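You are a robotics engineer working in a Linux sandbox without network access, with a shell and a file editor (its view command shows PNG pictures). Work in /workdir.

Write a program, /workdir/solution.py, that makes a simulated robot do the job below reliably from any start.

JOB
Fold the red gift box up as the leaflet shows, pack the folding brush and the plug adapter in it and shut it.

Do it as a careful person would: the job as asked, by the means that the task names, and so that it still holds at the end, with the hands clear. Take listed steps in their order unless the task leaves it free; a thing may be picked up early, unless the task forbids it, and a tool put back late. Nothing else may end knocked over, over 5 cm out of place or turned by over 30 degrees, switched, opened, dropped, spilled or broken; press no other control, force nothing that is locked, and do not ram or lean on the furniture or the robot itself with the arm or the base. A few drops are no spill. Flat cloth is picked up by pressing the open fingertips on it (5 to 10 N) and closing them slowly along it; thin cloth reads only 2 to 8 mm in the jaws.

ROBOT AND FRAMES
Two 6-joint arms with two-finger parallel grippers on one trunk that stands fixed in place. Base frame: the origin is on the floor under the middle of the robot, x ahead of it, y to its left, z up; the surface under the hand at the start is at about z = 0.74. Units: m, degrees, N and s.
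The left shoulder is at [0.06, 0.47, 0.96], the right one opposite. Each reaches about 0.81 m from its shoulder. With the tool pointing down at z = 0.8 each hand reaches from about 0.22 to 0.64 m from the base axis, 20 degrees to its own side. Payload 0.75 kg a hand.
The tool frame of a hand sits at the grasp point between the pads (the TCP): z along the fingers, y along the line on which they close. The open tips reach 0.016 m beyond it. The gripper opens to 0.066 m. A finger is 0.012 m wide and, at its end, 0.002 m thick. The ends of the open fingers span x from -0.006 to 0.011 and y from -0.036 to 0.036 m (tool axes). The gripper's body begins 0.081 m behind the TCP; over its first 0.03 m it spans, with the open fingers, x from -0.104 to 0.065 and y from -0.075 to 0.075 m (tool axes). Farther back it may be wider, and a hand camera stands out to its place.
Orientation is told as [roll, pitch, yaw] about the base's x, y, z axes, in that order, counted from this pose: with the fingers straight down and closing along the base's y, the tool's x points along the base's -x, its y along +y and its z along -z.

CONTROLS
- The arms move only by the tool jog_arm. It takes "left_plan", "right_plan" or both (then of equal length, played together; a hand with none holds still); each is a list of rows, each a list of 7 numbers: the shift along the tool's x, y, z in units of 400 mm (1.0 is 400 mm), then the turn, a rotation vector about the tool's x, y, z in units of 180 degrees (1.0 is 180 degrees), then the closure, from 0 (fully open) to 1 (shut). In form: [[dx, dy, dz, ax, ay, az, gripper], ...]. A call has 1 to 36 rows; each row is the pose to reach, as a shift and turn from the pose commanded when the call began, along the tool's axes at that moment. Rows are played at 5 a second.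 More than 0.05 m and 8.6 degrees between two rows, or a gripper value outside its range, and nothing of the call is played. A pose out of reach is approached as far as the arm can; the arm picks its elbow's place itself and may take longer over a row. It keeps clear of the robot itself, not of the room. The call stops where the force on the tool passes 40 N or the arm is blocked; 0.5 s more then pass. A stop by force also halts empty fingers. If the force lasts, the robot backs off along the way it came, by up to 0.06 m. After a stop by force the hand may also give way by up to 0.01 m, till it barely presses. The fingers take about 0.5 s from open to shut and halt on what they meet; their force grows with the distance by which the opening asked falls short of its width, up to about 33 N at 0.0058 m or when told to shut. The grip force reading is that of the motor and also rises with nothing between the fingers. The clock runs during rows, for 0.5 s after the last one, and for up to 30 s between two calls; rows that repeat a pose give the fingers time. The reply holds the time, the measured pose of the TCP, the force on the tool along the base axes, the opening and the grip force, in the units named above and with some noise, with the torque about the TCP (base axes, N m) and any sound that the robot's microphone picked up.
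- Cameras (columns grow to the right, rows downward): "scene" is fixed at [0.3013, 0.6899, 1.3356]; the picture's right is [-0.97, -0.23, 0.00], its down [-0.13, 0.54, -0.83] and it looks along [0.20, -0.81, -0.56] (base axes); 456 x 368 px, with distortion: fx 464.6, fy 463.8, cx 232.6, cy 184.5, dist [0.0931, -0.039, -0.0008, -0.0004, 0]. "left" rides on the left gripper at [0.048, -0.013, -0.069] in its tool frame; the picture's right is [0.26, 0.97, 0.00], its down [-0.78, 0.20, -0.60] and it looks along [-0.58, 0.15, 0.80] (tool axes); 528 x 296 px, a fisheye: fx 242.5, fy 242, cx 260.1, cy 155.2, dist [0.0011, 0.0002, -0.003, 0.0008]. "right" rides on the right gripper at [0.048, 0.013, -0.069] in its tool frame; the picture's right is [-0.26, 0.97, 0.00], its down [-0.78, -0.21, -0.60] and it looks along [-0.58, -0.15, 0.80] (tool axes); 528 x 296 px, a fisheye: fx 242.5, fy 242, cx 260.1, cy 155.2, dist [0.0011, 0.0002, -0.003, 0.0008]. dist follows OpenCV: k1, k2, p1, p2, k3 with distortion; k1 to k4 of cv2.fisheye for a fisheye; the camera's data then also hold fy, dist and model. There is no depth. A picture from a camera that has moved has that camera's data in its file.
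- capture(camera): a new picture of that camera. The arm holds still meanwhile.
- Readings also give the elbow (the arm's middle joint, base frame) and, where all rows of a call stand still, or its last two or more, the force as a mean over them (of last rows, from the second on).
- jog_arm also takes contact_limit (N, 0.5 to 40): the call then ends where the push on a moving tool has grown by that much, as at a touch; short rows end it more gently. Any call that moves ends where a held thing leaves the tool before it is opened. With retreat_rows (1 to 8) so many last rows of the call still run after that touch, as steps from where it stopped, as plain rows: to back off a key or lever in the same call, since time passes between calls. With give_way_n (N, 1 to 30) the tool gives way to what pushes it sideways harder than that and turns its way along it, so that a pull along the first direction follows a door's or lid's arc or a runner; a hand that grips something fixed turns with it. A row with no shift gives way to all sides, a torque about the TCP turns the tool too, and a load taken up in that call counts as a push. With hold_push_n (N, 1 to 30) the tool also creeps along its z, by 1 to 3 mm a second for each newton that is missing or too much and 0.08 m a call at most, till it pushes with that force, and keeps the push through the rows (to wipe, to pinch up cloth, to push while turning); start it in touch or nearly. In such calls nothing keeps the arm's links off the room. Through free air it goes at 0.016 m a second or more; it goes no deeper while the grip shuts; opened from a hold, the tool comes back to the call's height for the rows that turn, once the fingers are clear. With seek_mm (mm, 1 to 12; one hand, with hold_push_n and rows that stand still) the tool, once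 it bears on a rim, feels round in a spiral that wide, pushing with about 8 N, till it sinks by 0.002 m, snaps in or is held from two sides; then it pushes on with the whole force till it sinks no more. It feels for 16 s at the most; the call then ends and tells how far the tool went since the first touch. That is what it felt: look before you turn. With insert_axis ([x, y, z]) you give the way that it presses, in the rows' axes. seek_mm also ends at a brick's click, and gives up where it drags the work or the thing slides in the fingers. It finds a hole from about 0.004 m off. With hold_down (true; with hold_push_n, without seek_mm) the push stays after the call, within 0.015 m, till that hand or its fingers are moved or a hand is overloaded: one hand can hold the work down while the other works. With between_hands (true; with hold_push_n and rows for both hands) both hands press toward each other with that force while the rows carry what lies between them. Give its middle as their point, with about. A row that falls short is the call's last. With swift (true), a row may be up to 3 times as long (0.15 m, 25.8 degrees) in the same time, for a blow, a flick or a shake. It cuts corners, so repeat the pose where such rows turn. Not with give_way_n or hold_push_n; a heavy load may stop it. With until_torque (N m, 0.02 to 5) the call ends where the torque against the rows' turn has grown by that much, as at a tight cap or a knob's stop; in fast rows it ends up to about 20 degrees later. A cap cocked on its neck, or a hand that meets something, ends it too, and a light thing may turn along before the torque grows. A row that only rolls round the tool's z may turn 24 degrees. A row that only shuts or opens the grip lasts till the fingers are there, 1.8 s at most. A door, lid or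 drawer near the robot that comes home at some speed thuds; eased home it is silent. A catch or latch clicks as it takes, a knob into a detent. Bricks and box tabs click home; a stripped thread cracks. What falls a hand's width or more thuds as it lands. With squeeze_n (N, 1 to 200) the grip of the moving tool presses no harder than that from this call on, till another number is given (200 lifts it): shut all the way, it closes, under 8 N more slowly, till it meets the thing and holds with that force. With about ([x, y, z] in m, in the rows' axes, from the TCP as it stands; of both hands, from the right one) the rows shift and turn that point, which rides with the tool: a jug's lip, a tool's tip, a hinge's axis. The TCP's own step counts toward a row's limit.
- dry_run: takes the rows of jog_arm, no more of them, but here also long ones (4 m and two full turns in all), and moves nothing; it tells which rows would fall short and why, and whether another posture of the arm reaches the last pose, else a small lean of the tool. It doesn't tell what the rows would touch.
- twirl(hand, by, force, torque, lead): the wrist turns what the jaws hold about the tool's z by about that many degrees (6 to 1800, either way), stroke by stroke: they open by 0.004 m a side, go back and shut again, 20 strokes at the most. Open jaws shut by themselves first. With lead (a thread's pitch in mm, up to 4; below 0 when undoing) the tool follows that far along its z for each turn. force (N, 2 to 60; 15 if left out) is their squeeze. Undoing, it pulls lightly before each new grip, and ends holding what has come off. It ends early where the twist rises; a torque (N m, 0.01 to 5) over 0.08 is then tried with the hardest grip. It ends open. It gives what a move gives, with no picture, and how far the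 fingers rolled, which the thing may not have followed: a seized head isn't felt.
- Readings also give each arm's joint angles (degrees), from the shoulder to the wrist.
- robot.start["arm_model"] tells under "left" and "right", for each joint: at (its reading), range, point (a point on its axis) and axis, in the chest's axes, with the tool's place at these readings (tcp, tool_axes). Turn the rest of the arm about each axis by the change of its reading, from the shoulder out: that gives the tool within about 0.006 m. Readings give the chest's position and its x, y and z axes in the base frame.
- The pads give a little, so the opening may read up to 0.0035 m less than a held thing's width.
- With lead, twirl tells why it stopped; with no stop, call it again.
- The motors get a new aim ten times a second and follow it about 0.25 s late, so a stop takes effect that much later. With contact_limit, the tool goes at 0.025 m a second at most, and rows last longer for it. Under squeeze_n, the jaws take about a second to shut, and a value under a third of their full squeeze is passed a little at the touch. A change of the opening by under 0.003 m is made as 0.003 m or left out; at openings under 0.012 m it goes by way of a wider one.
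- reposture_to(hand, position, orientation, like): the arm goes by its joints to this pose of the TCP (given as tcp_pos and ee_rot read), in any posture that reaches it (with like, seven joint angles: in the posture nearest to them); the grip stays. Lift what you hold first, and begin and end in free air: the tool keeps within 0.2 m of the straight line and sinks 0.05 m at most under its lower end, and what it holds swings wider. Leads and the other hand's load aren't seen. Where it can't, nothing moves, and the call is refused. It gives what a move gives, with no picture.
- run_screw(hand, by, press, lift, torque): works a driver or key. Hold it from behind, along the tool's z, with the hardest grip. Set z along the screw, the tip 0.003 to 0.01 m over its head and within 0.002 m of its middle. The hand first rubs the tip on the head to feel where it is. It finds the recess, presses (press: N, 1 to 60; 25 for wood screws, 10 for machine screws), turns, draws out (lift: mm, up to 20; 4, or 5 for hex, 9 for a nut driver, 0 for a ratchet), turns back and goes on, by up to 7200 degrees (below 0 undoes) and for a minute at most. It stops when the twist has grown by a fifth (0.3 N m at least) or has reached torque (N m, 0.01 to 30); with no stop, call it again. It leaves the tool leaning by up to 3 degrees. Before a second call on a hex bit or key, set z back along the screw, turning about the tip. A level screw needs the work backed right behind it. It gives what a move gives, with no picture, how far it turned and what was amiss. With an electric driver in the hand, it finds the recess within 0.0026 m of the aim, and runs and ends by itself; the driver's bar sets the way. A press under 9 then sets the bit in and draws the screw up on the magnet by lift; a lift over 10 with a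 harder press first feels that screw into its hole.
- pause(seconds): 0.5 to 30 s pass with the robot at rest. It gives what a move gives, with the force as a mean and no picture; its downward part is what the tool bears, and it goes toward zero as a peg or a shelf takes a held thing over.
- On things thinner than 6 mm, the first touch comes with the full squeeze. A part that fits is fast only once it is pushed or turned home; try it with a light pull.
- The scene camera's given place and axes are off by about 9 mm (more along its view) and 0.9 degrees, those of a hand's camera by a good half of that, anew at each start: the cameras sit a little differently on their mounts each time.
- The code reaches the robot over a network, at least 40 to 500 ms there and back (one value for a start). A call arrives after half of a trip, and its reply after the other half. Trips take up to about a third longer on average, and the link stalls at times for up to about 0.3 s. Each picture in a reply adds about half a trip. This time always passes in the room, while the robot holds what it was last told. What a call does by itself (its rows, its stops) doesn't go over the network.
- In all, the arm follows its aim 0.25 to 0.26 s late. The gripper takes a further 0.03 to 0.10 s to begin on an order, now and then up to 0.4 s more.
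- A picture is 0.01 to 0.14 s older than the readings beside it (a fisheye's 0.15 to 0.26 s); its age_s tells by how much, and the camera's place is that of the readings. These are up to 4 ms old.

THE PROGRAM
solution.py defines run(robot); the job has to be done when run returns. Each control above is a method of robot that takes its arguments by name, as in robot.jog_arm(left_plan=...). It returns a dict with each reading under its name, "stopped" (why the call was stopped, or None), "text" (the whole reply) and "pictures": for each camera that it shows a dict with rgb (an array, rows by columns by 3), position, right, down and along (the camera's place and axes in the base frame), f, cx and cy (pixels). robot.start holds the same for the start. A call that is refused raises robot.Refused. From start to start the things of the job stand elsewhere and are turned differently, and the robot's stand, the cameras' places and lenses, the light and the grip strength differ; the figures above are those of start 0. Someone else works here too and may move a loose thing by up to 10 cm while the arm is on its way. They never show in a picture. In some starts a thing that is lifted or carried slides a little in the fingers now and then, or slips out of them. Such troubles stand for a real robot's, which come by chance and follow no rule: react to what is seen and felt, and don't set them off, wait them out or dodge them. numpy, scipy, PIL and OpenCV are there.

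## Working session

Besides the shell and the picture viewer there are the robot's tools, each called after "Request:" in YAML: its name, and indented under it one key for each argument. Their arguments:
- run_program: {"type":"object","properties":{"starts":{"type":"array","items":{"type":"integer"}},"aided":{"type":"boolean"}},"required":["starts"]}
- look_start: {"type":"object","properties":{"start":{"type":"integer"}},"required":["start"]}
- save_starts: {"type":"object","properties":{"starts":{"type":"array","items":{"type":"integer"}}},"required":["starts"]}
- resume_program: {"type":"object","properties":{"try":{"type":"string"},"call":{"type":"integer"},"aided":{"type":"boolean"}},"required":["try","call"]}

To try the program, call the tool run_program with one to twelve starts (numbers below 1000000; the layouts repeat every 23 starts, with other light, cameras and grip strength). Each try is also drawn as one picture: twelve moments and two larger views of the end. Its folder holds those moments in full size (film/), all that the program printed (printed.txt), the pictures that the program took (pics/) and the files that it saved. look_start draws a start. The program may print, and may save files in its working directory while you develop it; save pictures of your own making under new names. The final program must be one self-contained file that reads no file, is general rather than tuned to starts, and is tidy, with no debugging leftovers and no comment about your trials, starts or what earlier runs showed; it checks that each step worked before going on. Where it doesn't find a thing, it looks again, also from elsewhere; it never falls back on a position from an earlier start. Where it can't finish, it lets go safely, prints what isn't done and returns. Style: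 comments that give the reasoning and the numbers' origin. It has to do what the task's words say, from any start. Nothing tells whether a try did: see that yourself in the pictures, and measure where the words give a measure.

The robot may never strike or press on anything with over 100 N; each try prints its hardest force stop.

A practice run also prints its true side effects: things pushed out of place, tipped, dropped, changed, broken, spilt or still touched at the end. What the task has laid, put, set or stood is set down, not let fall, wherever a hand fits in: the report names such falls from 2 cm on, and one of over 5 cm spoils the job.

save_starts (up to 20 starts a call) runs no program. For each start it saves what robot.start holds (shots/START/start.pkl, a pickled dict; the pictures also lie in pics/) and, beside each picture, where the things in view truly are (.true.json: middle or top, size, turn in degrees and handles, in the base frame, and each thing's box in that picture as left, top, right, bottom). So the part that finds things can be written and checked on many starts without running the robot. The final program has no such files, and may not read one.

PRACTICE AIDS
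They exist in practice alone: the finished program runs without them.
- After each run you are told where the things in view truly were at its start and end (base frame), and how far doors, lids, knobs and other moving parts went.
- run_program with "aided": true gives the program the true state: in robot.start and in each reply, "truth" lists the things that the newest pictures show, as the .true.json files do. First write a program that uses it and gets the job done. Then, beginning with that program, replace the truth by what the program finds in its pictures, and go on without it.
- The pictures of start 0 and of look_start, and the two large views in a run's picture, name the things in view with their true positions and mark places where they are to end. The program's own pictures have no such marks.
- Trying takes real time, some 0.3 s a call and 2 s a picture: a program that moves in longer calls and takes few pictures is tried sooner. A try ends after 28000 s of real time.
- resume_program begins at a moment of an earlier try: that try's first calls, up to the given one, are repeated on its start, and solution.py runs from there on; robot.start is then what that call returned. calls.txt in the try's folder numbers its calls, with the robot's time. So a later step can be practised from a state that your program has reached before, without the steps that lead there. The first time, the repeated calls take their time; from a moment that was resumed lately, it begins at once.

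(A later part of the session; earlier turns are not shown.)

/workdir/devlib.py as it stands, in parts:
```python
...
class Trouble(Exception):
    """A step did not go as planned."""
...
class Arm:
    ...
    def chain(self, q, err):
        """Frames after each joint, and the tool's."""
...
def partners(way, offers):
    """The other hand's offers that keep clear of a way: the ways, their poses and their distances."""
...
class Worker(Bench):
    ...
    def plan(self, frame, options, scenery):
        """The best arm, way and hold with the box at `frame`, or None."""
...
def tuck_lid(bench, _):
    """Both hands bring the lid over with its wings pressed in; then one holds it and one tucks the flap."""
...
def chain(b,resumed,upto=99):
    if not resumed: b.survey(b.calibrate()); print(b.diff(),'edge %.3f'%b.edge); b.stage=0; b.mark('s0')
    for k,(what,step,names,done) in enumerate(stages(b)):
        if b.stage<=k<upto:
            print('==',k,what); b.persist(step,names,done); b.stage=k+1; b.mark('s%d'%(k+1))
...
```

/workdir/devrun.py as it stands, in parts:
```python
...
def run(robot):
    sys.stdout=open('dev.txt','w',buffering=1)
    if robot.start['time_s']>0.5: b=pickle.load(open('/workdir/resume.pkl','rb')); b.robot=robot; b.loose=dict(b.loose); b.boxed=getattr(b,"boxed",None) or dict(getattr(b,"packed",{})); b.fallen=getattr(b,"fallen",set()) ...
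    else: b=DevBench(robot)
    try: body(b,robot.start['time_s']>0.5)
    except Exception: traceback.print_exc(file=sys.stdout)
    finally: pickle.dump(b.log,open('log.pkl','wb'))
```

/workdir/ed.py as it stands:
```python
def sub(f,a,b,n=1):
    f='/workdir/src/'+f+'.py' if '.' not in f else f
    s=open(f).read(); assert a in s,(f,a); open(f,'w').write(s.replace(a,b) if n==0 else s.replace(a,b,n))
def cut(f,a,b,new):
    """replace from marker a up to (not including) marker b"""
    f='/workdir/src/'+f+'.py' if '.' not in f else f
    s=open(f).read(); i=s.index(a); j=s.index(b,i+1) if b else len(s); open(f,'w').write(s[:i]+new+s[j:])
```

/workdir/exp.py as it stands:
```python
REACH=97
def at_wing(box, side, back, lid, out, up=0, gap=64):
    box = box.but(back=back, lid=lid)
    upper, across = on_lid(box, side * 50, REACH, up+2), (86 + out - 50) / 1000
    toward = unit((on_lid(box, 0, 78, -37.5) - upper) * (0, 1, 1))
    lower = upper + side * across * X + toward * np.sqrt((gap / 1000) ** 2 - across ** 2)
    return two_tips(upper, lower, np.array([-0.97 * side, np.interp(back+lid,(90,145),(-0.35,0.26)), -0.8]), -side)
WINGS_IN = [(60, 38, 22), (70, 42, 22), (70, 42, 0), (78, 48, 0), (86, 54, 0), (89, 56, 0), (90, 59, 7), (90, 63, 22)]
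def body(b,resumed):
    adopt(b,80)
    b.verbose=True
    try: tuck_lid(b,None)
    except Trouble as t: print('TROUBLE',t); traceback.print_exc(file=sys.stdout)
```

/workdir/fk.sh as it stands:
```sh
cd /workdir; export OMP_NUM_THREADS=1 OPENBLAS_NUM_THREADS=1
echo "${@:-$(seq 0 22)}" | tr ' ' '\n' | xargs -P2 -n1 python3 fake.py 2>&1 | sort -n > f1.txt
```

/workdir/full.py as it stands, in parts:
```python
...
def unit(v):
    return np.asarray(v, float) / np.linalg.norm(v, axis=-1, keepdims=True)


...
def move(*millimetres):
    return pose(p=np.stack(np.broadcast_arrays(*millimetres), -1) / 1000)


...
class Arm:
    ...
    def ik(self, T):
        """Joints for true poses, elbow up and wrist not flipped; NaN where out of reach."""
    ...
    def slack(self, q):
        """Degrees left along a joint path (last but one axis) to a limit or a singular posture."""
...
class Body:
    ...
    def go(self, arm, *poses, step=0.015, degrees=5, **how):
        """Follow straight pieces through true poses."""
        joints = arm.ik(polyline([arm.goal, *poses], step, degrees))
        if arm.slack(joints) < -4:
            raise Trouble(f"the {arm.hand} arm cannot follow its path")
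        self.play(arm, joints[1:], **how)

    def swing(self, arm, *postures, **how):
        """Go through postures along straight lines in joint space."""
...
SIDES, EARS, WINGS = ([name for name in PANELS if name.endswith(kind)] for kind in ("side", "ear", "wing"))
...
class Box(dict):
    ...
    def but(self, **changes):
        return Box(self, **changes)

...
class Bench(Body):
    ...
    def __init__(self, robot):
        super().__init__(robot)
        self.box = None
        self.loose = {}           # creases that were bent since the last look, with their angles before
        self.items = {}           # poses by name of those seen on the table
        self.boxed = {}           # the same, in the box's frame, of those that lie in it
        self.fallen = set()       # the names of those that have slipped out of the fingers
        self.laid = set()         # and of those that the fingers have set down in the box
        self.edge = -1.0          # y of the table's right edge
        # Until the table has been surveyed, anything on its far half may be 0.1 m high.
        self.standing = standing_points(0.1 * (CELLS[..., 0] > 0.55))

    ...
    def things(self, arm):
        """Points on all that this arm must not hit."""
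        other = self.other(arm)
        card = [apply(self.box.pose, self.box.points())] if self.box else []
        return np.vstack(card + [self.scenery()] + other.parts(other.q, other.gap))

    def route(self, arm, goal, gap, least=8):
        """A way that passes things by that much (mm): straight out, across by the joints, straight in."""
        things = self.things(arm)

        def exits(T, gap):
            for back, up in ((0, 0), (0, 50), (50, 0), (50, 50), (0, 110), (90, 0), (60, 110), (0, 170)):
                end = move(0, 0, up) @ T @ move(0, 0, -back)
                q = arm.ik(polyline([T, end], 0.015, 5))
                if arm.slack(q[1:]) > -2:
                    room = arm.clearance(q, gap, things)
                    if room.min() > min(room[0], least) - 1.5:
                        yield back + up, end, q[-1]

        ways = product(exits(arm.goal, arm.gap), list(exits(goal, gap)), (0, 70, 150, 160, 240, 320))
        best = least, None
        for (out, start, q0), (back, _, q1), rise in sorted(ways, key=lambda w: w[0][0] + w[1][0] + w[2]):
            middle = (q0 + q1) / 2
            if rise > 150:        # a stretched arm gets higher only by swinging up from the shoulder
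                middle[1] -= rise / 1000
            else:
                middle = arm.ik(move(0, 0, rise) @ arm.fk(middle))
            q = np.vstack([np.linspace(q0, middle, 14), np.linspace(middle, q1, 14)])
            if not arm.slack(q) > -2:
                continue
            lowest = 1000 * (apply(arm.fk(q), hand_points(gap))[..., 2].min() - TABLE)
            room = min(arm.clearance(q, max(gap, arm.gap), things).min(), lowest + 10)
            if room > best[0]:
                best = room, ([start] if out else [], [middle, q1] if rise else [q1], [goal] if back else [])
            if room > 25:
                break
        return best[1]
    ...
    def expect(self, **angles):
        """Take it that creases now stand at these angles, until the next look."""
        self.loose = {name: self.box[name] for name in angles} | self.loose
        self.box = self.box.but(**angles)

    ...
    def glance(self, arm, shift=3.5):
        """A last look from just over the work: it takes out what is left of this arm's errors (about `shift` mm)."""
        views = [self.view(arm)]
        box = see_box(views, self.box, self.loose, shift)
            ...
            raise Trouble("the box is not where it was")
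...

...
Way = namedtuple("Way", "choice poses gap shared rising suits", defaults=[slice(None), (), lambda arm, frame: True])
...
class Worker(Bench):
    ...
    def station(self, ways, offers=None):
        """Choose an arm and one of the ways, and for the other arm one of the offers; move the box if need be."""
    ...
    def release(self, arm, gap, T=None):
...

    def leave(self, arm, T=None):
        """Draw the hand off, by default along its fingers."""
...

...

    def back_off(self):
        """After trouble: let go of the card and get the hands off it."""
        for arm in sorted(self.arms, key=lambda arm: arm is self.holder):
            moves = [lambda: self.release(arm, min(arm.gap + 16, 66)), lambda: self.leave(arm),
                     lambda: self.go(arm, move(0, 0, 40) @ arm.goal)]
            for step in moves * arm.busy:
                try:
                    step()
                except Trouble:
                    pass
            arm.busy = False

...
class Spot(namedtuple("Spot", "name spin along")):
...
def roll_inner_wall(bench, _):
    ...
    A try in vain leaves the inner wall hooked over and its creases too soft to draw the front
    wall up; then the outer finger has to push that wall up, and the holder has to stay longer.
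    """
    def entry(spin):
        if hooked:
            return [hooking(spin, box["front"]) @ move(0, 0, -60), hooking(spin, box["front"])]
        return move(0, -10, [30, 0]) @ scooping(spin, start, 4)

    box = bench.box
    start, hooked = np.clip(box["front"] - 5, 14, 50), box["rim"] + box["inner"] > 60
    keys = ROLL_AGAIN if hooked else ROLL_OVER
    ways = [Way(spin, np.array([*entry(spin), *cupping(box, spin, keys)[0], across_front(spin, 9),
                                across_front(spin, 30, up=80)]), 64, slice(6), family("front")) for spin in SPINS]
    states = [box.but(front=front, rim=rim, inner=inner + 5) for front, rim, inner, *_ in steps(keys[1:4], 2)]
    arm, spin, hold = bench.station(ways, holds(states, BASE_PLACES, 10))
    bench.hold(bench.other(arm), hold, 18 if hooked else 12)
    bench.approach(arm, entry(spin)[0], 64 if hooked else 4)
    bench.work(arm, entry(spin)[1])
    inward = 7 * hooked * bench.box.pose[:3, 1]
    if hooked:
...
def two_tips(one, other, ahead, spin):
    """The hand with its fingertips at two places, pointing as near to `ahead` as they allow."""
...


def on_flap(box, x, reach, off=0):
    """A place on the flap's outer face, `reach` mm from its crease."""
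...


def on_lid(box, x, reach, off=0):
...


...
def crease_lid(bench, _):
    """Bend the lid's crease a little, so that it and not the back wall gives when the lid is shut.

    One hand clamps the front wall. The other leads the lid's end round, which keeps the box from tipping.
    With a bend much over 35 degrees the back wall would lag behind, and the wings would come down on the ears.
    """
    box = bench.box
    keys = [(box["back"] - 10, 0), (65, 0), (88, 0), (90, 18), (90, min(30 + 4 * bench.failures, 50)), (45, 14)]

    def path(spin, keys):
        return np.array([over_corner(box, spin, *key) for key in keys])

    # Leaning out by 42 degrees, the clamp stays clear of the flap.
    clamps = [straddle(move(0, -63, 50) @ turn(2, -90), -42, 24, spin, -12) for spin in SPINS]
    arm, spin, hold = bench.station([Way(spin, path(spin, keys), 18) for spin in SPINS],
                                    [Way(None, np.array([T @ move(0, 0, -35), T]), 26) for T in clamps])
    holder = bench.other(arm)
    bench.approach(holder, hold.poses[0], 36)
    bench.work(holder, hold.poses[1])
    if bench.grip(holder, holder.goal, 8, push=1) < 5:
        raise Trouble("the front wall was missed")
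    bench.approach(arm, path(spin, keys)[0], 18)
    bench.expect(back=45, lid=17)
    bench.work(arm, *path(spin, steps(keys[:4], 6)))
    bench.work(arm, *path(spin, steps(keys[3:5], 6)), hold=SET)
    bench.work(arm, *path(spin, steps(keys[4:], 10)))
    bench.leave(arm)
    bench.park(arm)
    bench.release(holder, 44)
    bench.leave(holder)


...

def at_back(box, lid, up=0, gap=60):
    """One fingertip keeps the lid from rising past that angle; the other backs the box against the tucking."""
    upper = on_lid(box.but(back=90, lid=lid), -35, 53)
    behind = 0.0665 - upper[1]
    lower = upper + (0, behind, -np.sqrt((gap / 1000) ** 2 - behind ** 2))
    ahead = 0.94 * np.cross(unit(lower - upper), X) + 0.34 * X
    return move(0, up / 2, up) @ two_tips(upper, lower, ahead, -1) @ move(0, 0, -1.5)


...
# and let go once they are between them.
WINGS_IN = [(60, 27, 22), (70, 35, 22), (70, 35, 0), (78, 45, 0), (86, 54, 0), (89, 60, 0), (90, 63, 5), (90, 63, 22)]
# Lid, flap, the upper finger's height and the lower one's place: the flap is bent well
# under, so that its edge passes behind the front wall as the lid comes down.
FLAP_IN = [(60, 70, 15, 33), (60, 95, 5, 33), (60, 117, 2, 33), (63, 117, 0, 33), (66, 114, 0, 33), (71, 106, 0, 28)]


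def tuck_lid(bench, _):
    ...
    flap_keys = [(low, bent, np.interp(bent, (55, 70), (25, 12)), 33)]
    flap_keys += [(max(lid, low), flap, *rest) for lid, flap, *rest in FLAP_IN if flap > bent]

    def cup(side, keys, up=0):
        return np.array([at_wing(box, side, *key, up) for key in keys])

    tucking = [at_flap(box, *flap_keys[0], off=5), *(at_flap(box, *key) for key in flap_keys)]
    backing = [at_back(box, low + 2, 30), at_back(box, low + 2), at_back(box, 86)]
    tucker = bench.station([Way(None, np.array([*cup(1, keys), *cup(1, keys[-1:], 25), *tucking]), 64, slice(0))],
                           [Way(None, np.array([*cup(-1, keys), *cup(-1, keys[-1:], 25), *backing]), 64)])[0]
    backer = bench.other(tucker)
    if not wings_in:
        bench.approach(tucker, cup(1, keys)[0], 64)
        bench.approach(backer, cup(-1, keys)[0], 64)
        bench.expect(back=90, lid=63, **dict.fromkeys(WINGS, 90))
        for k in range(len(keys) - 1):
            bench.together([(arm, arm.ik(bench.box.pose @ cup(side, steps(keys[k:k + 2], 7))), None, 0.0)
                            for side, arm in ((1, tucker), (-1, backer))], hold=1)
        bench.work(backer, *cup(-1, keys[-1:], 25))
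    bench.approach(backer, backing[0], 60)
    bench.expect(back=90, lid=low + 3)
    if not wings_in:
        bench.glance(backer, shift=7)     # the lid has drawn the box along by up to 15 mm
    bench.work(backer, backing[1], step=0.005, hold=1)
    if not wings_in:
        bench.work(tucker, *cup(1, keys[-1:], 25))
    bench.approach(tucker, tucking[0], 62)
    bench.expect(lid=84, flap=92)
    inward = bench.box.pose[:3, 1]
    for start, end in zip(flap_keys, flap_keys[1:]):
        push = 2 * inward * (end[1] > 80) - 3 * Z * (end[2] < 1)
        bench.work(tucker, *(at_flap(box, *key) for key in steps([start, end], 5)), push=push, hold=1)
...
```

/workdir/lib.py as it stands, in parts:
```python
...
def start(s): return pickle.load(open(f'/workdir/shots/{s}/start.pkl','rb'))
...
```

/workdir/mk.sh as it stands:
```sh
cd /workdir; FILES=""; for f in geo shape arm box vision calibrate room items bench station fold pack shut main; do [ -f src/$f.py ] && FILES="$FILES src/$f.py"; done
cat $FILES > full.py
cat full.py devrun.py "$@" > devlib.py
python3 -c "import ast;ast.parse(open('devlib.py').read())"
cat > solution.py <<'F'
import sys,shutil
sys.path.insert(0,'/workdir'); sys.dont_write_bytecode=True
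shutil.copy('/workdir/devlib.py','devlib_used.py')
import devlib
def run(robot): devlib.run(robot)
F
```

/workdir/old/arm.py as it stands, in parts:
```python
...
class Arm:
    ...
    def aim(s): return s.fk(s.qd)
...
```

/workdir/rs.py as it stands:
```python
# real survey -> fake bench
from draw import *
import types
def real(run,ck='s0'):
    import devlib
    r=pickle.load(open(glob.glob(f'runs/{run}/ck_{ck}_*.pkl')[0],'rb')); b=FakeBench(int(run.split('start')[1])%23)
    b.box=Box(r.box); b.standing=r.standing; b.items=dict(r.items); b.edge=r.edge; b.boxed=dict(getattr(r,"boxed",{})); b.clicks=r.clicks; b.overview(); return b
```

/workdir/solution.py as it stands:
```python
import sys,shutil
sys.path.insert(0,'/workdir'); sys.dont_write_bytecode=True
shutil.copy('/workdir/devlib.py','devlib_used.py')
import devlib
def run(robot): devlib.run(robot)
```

```bash
cd /workdir; cut -c1-170 runs/120_start9263/dev.txt | sed -n '/station/,$p'
```

```text
738 station L None
742  glance l 0.031 -0.6 -0.8 -0.3 
746      l off -0,1,-0 tips 109.5,100.2,129.3 49.8,127.6,135.9 F 2,2,-0 gap 66.0 (408 41 80.7) back=45 lid=34 flap=41 RW=81 LW=74
746      r off 1,1,-1 tips -47.4,129.1,135.9 -107.3,102.4,129.2 F 6,1,-1 gap 66.0 (408 41 80.7) back=45 lid=34 flap=41 RW=81 LW=74
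747      l off -1,-0,1 tips 108.7,57.7,133.3 49.2,81.8,148.6 F 2,4,-0 gap 66.0 (408 41 80.7) back=60 lid=38 flap=41 RW=81 LW=74
747      r off 1,1,0 tips -47.1,84.3,148.0 -107.1,61.5,132.5 F -1,2,-2 gap 66.0 (408 41 80.7) back=60 lid=38 flap=41 RW=81 LW=74
748      l off -0,1,0 tips 108.7,30.9,126.7 49.1,50.5,147.3 F 2,6,0 gap 66.0 (408 41 80.7) back=70 lid=42 flap=41 RW=81 LW=74
748      r off 2,1,1 tips -47.0,52.0,148.2 -106.9,33.6,127.5 F -7,3,-1 gap 66.0 (408 41 80.7) back=70 lid=42 flap=41 RW=81 LW=74
749      l off 2,-0,0 tips 86.7,14.3,108.2 51.5,49.7,146.8 F 2,5,2 gap 63.1 (409 42 80.8) back=68 lid=44 flap=41 RW=95 LW=90
749      r off -1,0,-0 tips -51.1,52.5,146.9 -88.9,16.1,106.9 F 1,0,2 gap 66.0 (409 42 80.8) back=68 lid=44 flap=41 RW=95 LW=90
750      l off 1,-0,0 tips 85.7,-3.3,91.9 50.6,22.2,137.8 F 2,7,2 gap 63.1 (410 41 80.8) back=77 lid=49 flap=41 RW=96 LW=91
750      r off -0,1,0 tips -50.7,24.9,139.0 -88.3,-0.4,91.1 F -5,4,1 gap 66.0 (410 41 80.8) back=77 lid=49 flap=41 RW=96 LW=91
751      l off 2,0,1 tips 85.7,-16.6,73.6 50.4,-3.2,123.9 F 2,6,2 gap 62.9 (410 41 80.9) back=86 lid=53 flap=41 RW=96 LW=92
751      r off 0,1,0 tips -50.5,-0.7,124.7 -87.8,-14.0,71.9 F -4,5,2 gap 66.0 (410 41 80.9) back=86 lid=53 flap=41 RW=96 LW=92
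752      l off 2,0,-0 tips 85.9,-20.2,65.2 50.5,-10.8,116.6 F 2,8,2 gap 63.1 (411 42 81.0) back=89 lid=55 flap=41 RW=96 LW=92
752      r off 1,0,1 tips -50.2,-8.9,118.7 -87.5,-17.5,64.8 F -5,6,3 gap 66.0 (411 42 81.0) back=89 lid=55 flap=41 RW=96 LW=92
753      l off 1,-1,0 tips 92.1,-21.3,65.1 50.0,-16.1,111.6 F 2,1,-3 gap 62.9 (412 41 80.9) back=90 lid=58 flap=41 RW=88 LW=88
753      r off 1,-0,1 tips -50.0,-13.8,113.2 -94.3,-17.9,64.4 F -0,1,-3 gap 66.0 (412 41 80.9) back=90 lid=58 flap=41 RW=88 LW=88
754      l off 1,1,-0 tips 106.5,-18.6,78.8 49.5,-17.2,105.5 F 2,7,2 gap 62.9 (412 41 81.0) back=90 lid=61 flap=41 RW=88 LW=88
754      r off 1,-0,2 tips -50.4,-17.0,108.1 -110.1,-16.6,80.1 F -7,5,1 gap 66.0 (412 41 81.0) back=90 lid=61 flap=41 RW=88 LW=88
755      r off 0,-0,-0 tips -50.5,-5.8,128.3 -110.3,-9.9,100.8 F 7,-6,-2 gap 66.0 (412 41 81.0) back=90 lid=62 flap=41 RW=88 LW=88
756      r off -1,1,-1 tips -51.6,-4.8,177.9 -111.4,-9.0,150.4 F 1,0,-3 gap 66.0 (412 41 81.0) back=90 lid=62 flap=41 RW=88 LW=88
757      r off 0,-1,1 tips -35.5,83.1,128.7 -36.1,36.9,167.0 F 8,-1,-2 gap 60.1 (412 41 81.0) back=90 lid=62 flap=41 RW=88 LW=88
759      r off 1,-0,-0 tips -34.7,83.3,77.6 -35.5,37.2,116.1 F 1,0,2 gap 60.1 (412 41 81.0) back=90 lid=62 flap=41 RW=88 LW=88
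760  glance r 0.054 4.9 1.2 0.4  err 4 -0 -0.5 
761      r off 1,2,1 tips -33.2,66.1,48.9 -33.7,19.9,87.4 F -5,2,3 gap 60.1 (413 42 80.9) back=90 lid=61 flap=41 RW=88 LW=88
762      l off -0,0,1 tips 107.0,-15.9,102.5 50.1,-10.5,128.8 F -4,-9,-0 gap 62.9 (413 42 81.0) back=90 lid=60 flap=41 RW=88 LW=88
763      l off -0,1,1 tips 106.9,-15.1,152.6 50.0,-9.6,178.9 F 0,-0,-3 gap 62.9 (413 42 81.0) back=90 lid=60 flap=41 RW=88 LW=88
764      l off 0,-1,0 tips 19.9,-16.6,188.4 19.1,-77.6,173.3 F 6,11,-1 gap 62.9 (413 42 81.0) back=90 lid=60 flap=41 RW=88 LW=88
766      l off 0,0,-1 tips 19.9,-15.3,137.4 19.2,-76.3,122.1 F 1,0,2 gap 62.9 (414 42 81.1) back=90 lid=60 flap=41 RW=88 LW=88
767      l off 0,-2,4 tips 19.0,-11.9,127.3 18.4,-71.6,106.8 F -5,-14,0 gap 63.1 (413 43 81.4) back=90 lid=61 flap=61 RW=88 LW=88
768      l off 2,-1,3 tips 20.0,2.0,106.7 18.5,-60.5,96.2 F -3,-11,0 gap 63.4 (413 43 81.8) back=90 lid=61 flap=91 RW=88 LW=88
769      l off 2,-4,3 tips 20.5,11.8,96.5 18.7,-51.7,93.6 F -2,-11,-0 gap 63.6 (413 44 82.3) back=89 lid=62 flap=106 RW=88 LW=88
770      l off 3,-2,-2 tips 20.8,12.4,86.5 18.3,-51.0,82.2 F 5,4,3 gap 63.6 (413 45 82.5) back=88 lid=68 flap=112 RW=88 LW=88
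771      l off 2,1,-2 tips 20.2,11.7,84.7 17.6,-51.3,76.4 F 3,4,2 gap 63.6 (413 45 82.6) back=88 lid=71 flap=112 RW=88 LW=88
772      l off 1,4,-2 tips 19.4,9.3,81.3 16.8,-53.6,70.9 F 5,8,4 gap 63.8 (413 44 82.6) back=88 lid=72 flap=110 RW=88 LW=88
773      r off 1,4,2 tips -34.4,69.0,45.8 -36.1,18.7,78.6 F -2,2,-1 gap 60.1 (413 44 82.6) back=88 lid=72 flap=110 RW=88 LW=88
774      l off -0,1,-1 tips 18.0,-4.0,117.5 15.5,-66.1,107.9 F -1,-0,-2 gap 62.9 (413 43 82.5) back=89 lid=71 flap=99 RW=88 LW=88
775      l off -1,-0,-0 tips 35.9,-10.8,152.8 33.7,-72.9,143.3 F -0,-0,-3 gap 62.9 (413 43 82.6) back=89 lid=71 flap=99 RW=88 LW=88
776      r off 2,2,-0 tips -33.5,67.8,36.1 -34.9,14.9,65.0 F -6,3,4 gap 60.3 (413 43 82.6) back=88 lid=89 flap=91 RW=88 LW=88
777      r off 1,1,1 tips -33.1,88.4,83.0 -34.9,35.6,111.7 F 7,-2,-3 gap 60.1 (413 43 82.5) back=88 lid=89 flap=90 RW=88 LW=88
```

```bash
cd /workdir; python - <<'E'
from ed import *
cut('shut','def at_wing(','def at_back(','''def at_wing(box, side, soft, back, lid, out, up=0, gap=64):
    """One fingertip `up` mm off the place where it pushes the lid; the other on a wing's back, `out` mm off upright.

    A stiff lid is pushed by its flap: that force slants down, so the box hardly slides. A lid with a
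    soft crease would buckle under it, and is pushed on its own back, by a hand that leans clear of the flap.
    """
    box, across = box.but(back=back, lid=lid), (86 + out - 47.5) / 1000
    if soft:
        upper, along, lean = on_lid(box, side * 47.5, 97, up + 2), 78, np.interp(back + lid, (90, 145), (-0.35, 0.26))
    else:
        upper, along, lean = on_flap(box, side * 47.5, 8, up), 88, 0.26
    toward = unit((on_lid(box, 0, along, -37.5) - upper) * (0, 1, 1))
    lower = upper + side * across * X + toward * np.sqrt((gap / 1000) ** 2 - across ** 2)
    return two_tips(upper, lower, np.array([-0.97 * side, lean, -0.8]), -side)


''')
sub('shut','''WINGS_IN = [(60, 27, 22), (70, 35, 22), (70, 35, 0), (78, 45, 0), (86, 54, 0), (89, 60, 0), (90, 63, 5), (90, 63, 22)]
''','''WINGS_IN = [(60, 27, 22), (70, 35, 22), (70, 35, 0), (78, 45, 0), (86, 54, 0), (89, 60, 0), (90, 63, 5), (90, 63, 22)]
SOFT_IN = [(60, 38, 22), (70, 42, 22), (70, 42, 0), (78, 48, 0), (86, 54, 0), (89, 56, 0), (90, 59, 7), (90, 63, 22)]
''')
sub('shut','''    box = bench.box
    wings_in = box["back"] > 72 and box["lid"] > 42
    keys = WINGS_IN[-1:] if wings_in else [(box["back"] - 10, box["lid"], 22), (box["back"], box["lid"], 22), *WINGS_IN]
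''','''    box, soft = bench.box, bench.lid_bend > 42
    wings_in = box["back"] > 72 and box["lid"] > 42
    keys = [(box["back"] - 10, box["lid"], 22), (box["back"], box["lid"], 22), *(SOFT_IN if soft else WINGS_IN)]
    keys = keys[-1:] if wings_in else keys
''')
sub('shut','''        return np.array([at_wing(box, side, *key, up) for key in keys])

''','''        return np.array([at_wing(box, side, soft, *key, up) for key in keys])

    def course(side, ending):
        """A hand's whole way; the end of it also for a box that the lid has drawn along."""
        ending = np.array([*cup(side, keys[-1:], 25), *ending])
        return np.array([*cup(side, keys), *ending, *move(0, -DRIFT * (not wings_in), 0) @ ending[::-1]])

''')
sub('shut','''    tucker = bench.station([Way(None, np.array([*cup(1, keys), *cup(1, keys[-1:], 25), *tucking]), 64, slice(0))],
                           [Way(None, np.array([*cup(-1, keys), *cup(-1, keys[-1:], 25), *backing]), 64)])[0]
''','''    tucker = bench.station([Way(None, course(1, tucking), 64, slice(0))], [Way(None, course(-1, backing), 64)])[0]
''')
sub('shut','''        bench.expect(back=90, lid=63, **dict.fromkeys(WINGS, 90))
''','''        bench.expect(back=90, lid=63, **dict.fromkeys(WINGS, 90))
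        bench.lid_bend = 63
''')
sub('shut','''        bench.glance(backer, shift=7)     # the lid has drawn the box along by up to 15 mm
''','''        bench.glance(backer, shift=DRIFT / 2.5)
''')
sub('shut','''(71, 106, 0, 28)]
''','''(71, 106, 0, 28)]
DRIFT = 18                        # mm by which the lid may draw the box along as it is brought over
''')
sub('shut','''    With a bend much over 35 degrees the back wall would lag behind, and the wings would come down on the ears.
    """
    box = bench.box
    keys = [(box["back"] - 10, 0), (65, 0), (88, 0), (90, 18), (90, min(30 + 4 * bench.failures, 50)), (45, 14)]
''','''    The farther the crease has been bent, the softer it is.
    """
    box, bend = bench.box, min(30 + 4 * bench.failures, 50)
    keys = [(box["back"] - 10, 0), (65, 0), (88, 0), (90, 18), (90, bend), (45, 14)]
''')
sub('shut','''    bench.expect(back=45, lid=17)
''','''    bench.expect(back=45, lid=17)
    bench.lid_bend = bend
''')
sub('bench','''        self.edge = -1.0 ''','''        self.lid_bend = 0         # how far the lid's crease has been bent
        self.edge = -1.0 ''')
sub('bench','''        things = self.things(arm)

        def exits(T, gap):''','''        things = self.things(arm)
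        limit = min(-2, arm.slack(arm.aim[None]) - 0.5)       # an arm at its limits must still get away

        def exits(T, gap):''')
sub('bench','if arm.slack(q[1:]) > -2:','if arm.slack(q[1:]) > limit:')
sub('bench','if not arm.slack(q) > -2:','if not arm.slack(q) > limit:')
sub('station','''    def back_off(self):
        """After trouble: let go of the card and get the hands off it."""
        for arm in sorted(self.arms, key=lambda arm: arm is self.holder):
            moves = [lambda: self.release(arm, min(arm.gap + 16, 66)), lambda: self.leave(arm),
                     lambda: self.go(arm, move(0, 0, 40) @ arm.goal)]
''','''    def rise(self, arm):
        """Up by about 40 mm: straight or, with a stretched arm, by a swing from the shoulder."""
        above = move(0, 0, 40) @ arm.goal
        if arm.slack(np.array([arm.aim, arm.ik(above)])) > -2:
            self.go(arm, above)
        else:
            self.swing(arm, arm.aim - np.radians([0, 5, 0, 0, 0, 0]))

    def back_off(self):
        """After trouble: let go of the card and get the hands off it."""
        for arm in sorted(self.arms, key=lambda arm: arm is self.holder):
            moves = [lambda: self.release(arm, min(arm.gap + 16, 66)), lambda: self.leave(arm), lambda: self.rise(arm)]
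''')
sub('devrun.py','b.fallen=getattr','b.lid_bend=getattr(b,"lid_bend",30); b.fallen=getattr')
E
echo 'def body(b,resumed): chain(b,resumed,12)' > exp.py; sh mk.sh exp.py; awk 'length>120' full.py; cat mc2.py; cat lib.py | head -20; sh fk.sh; cut -c1-20 f1.txt | tr '\n' ' '; grep -o '|tli.*' f1.txt | tr '\n' ' '
```

```text
from fake import *
import copy
S=pickle.load(open('surveys.pkl','rb')); RUNS=sorted(S)
class Drift(FakeBench):
    def look(s):
        for _ in range(5):
            d=s.rng.normal(0,[5,5,1.2])*(1 if not s.box.locked else .5); B=s.box.but(x=s.box['x']+d[0],y=s.box['y']+d[1],yaw=s.box['yaw']+d[2])
            c=B.points(); D=distance_map(s.scenery())
            def m(B):
                P=apply(B.pose,c[c[:,2]<.07]); return np.array([D[cells_of(P)].min()+2,off_stand(B.pose,raised(B)[raised(B)[:,2]<.07]),1000*(P[:,1].min()-s.edge)+30])
            if np.all(m(B)>=np.minimum(m(s.box),0)): s.box=B; break
        super().look()
def make(seed):
    run=RUNS[seed%len(RUNS)]; r=S[run]; b=Drift(r['n']); b.rng=rng=np.random.default_rng(seed)
    b.box=Box(r['box']); b.standing=r['standing']+np.r_[rng.normal(0,.004,2),0]; b.edge=r['edge']+.004*rng.integers(-1,2)
    b.items={k:pose(p=np.r_[rng.normal(0,.004,2),0])@T for k,T in b.items.items()}; b.overview(); return run,b
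def play(b,k0=0,seed=None):
    CUR[0]=b
    for k,(name,step,names,done) in list(enumerate(stages(b)))[k0:]:
        b.out.append('|%d'%k); b.failures=0; n=0
        while todo:=[k for k in names if not done(k)]:
            n+=1; keep=copy.deepcopy(b)
            try: step(b,todo)
            except Trouble as e:
                b.out.append('{%s @%s}'%(str(e)[:40],'/'.join(f.name for f in traceback.extract_tb(e.__traceback__)[2:]))); b.back_off()
                if seed is not None and not b.failures: keep.k=k; pickle.dump(keep,open('v/mc_%d_%d.pkl'%(seed,k),'wb'))
                b.failures+=1
                if b.failures>3: return False
            b.look()
            if n>14: b.out.append('LOOP'); return False
    return True
if __name__=='__main__':
  import mc2
  for seed in map(int,sys.argv[1:]):
    run,b=mc2.make(seed); t=time.time()
    _d=detour
    def dd(*a):
        r=_d(*a); b.out.append('D%d'%len(r or ())); return r
    lib.detour=dd
    try: ok=play(b,0,seed)
    except Exception as e: ok=False; b.out.append('CRASH '+traceback.format_exc().replace('\n',' ')[-400:])
    print(seed,run,'ok' if ok else 'FAIL','%ds'%(time.time()-t),'shifts',b.shifts,'low %.0f/%.0f'%b.low,''.join(b.out),flush=True)
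import json,pickle,glob,time,sys
from PIL import Image
for f in 'geo shape arm box vision'.split()+[f for f in 'calibrate room items bench station fold pack shut main'.split() if glob.glob(f'/workdir/src/{f}.py')]: exec(compile(open(f'/workdir/src/{f}.py').read(),f'src/{f}.py','exec'))
np.set_printoptions(linewidth=200,suppress=True,precision=2)
def start(s): return pickle.load(open(f'/workdir/shots/{s}/start.pkl','rb'))
def truth(s):
    T={}
    for c in ['scene','left','right']:
        for t in json.load(open(f'/workdir/shots/{s}/pics/000_{c}.true.json'))['things']: T.setdefault(t['name'],t)
    return T
def box_true(T):
    b=T['red gift box']; a=b['yaw']; c=np.array(b['centre'])
    if 'red gift box lid flap' in T:
        v=np.array(T['red gift box lid flap']['pivot'])-b['centre']; a=np.degrees(np.arctan2(-v[0],v[1]))
    return Box(x=c[0]*1000,y=c[1]*1000,yaw=a)
def draw(box,view,k=2,camera=None):
    im=cv2.resize(view.pic['rgb'],None,fx=k,fy=k,interpolation=cv2.INTER_CUBIC); fr=panel_frames(box,view.camera if camera is None else camera)
    hid=cv2.resize(1-view.open,None,fx=k,fy=k)>.5; im[hid]=im[hid]//2+np.uint8([0,0,60])
    uv=project(view.pic,on_panels(fr,EDGE_PANEL,np.c_[EDGE_START,edge_height(fr,0)]))
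    for p in np.split(uv,EDGE_CUTS): cv2.polylines(im,[np.round(((np.clip(p,-900,1500)+.5)*k-.5)*16).astype(np.int32)],True,(0,255,0),1,cv2.LINE_AA,4)
0 17s shifts 7 rows  1 16s shifts 3 rows  2 16s shifts 6 rows  3 15s shifts 5 rows  4 16s shifts 10 rows 5 14s shifts 5 rows  6 15s shifts 6 rows  7 17s shifts 7 rows  8 16s shifts 6 rows  9 14s shifts 6 rows  10 25s shifts 6 rows 11 13s shifts 8 rows 12 23s shifts 11 row 13 16s shifts 7 rows 14 14s shifts 6 rows 15 15s shifts 5 rows 16 18s shifts 6 rows 17 13s shifts 4 rows 18 18s shifts 6 rows 19 15s shifts 8 rows 20 13s shifts 7 rows 21 13s shifts 6 rows 22 18s shifts 5 rows |tli(370,30,90)L|pliL |tlip(385,70,80)L|pliL |tli(370,30,90)L|pliL |tli(367,35,51)(385,70,80)L|pliL |tli(385,70,80)L|pliL |tli(385,70,80)L|pliL |tli(385,70,80)L|pliL |tli(385,70,80)L|pliL |tli(370,30,90)L|pliL |tli(385,70,80)L|pliL |tli(370,10,90)L|pliL |tli(385,70,80)L|pliL |tli(365,33,54)(385,70,80)L|pliL |tli(370,30,90)L|pliL |tli(385,70,80)L|pliL |tli(385,70,80)L|pliL |tli(370,30,90)L|pliL |tli(385,70,80)L|pliL |tli(370,10,90)L|pliL |tli(385,70,80)L|pliL |tlip(385,70,80)L|pliL |tli(385,70,80)L|pliL |tli(385,70,80)L|pliL 
```

```bash
cd /workdir; cat > t_tk.py <<'E'
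from rs import *
class Stop(Exception): pass
for run in ('118_start9655',):
  for soft,st in ((0,dict(back=43,lid=17,flap=45)),(1,dict(back=45,lid=34,flap=41)),(1,dict(back=30,lid=48,flap=38))):
    b=real(run,'s10'); b.box=b.box.but(**st); b.lid_bend=63*soft; got=[]
    def station(w,o): got.extend([w,o]); raise Stop
    b.station=station
    try: tuck_lid(b,None)
    except Stop: pass
    options=[(w,partners(w,got[1])) for w in got[0]]; sc=np.array([[2,2,2.]])
    print('soft',soft,st)
    for yaw in (70,80,90,100):
        print(' yaw',yaw,end=': ')
        for x in range(340,431,15):
            ys=[y for y in range(-90,171,10) if b.plan(b.box.but(x=x,y=y,yaw=yaw).pose,options,sc)]
            if ys: print('x%d:%d..%d'%(x,ys[0],ys[-1]),end='  ')
        print()
E
python t_tk.py
```

```text
soft 0 {'back': 43, 'lid': 17, 'flap': 45}
 yaw 70: x385:90..120  x400:120..120  
 yaw 80: x370:10..100  x385:30..90  x400:60..70  
 yaw 90: x355:-50..70  x370:-40..50  x385:-20..30  x400:0..10  
 yaw 100: 
soft 1 {'back': 45, 'lid': 34, 'flap': 41}
 yaw 70: 
 yaw 80: x385:40..40  x400:40..70  x415:60..100  x430:90..90  
 yaw 90: x355:-50..130  x370:-40..110  x385:-30..100  x400:-10..90  x415:10..70  x430:30..50  
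 yaw 100: 
soft 1 {'back': 30, 'lid': 48, 'flap': 38}
 yaw 70: 
 yaw 80: x385:40..40  x400:30..70  x415:50..90  x430:70..80  
 yaw 90: x355:-50..130  x370:-40..110  x385:-30..100  x400:-20..90  x415:0..70  x430:20..50  
 yaw 100: 
```

```bash
cd /workdir; cat > exp.py <<'E'
class Abort(DevBench):
    armed=False; n=0
    def approach(s,arm,T,gap):
        if s.armed==1 and gap==62: s.armed=False; print('FORCED ABORT'); raise Trouble('forced')
        super().approach(arm,T,gap)
    def work(s,arm,*p,**k):
        super().work(arm,*p,**k)
        if s.armed==2 and np.ndim(k.get('push',0))==1:
            s.n+=1
            if s.n==3: s.armed=False; print('FORCED ABORT'); raise Trouble('forced')
def body(b,resumed):
    mode=1+int(abs(b.robot.start['left_tcp_pos'][0])*1e4)%2
    chain(b,resumed,10)
    b.__class__=Abort; b.armed=mode; b.verbose=True; print('mode',mode)
    chain(b,True,12)
E
sh mk.sh exp.py
```

```text
(no output)
```

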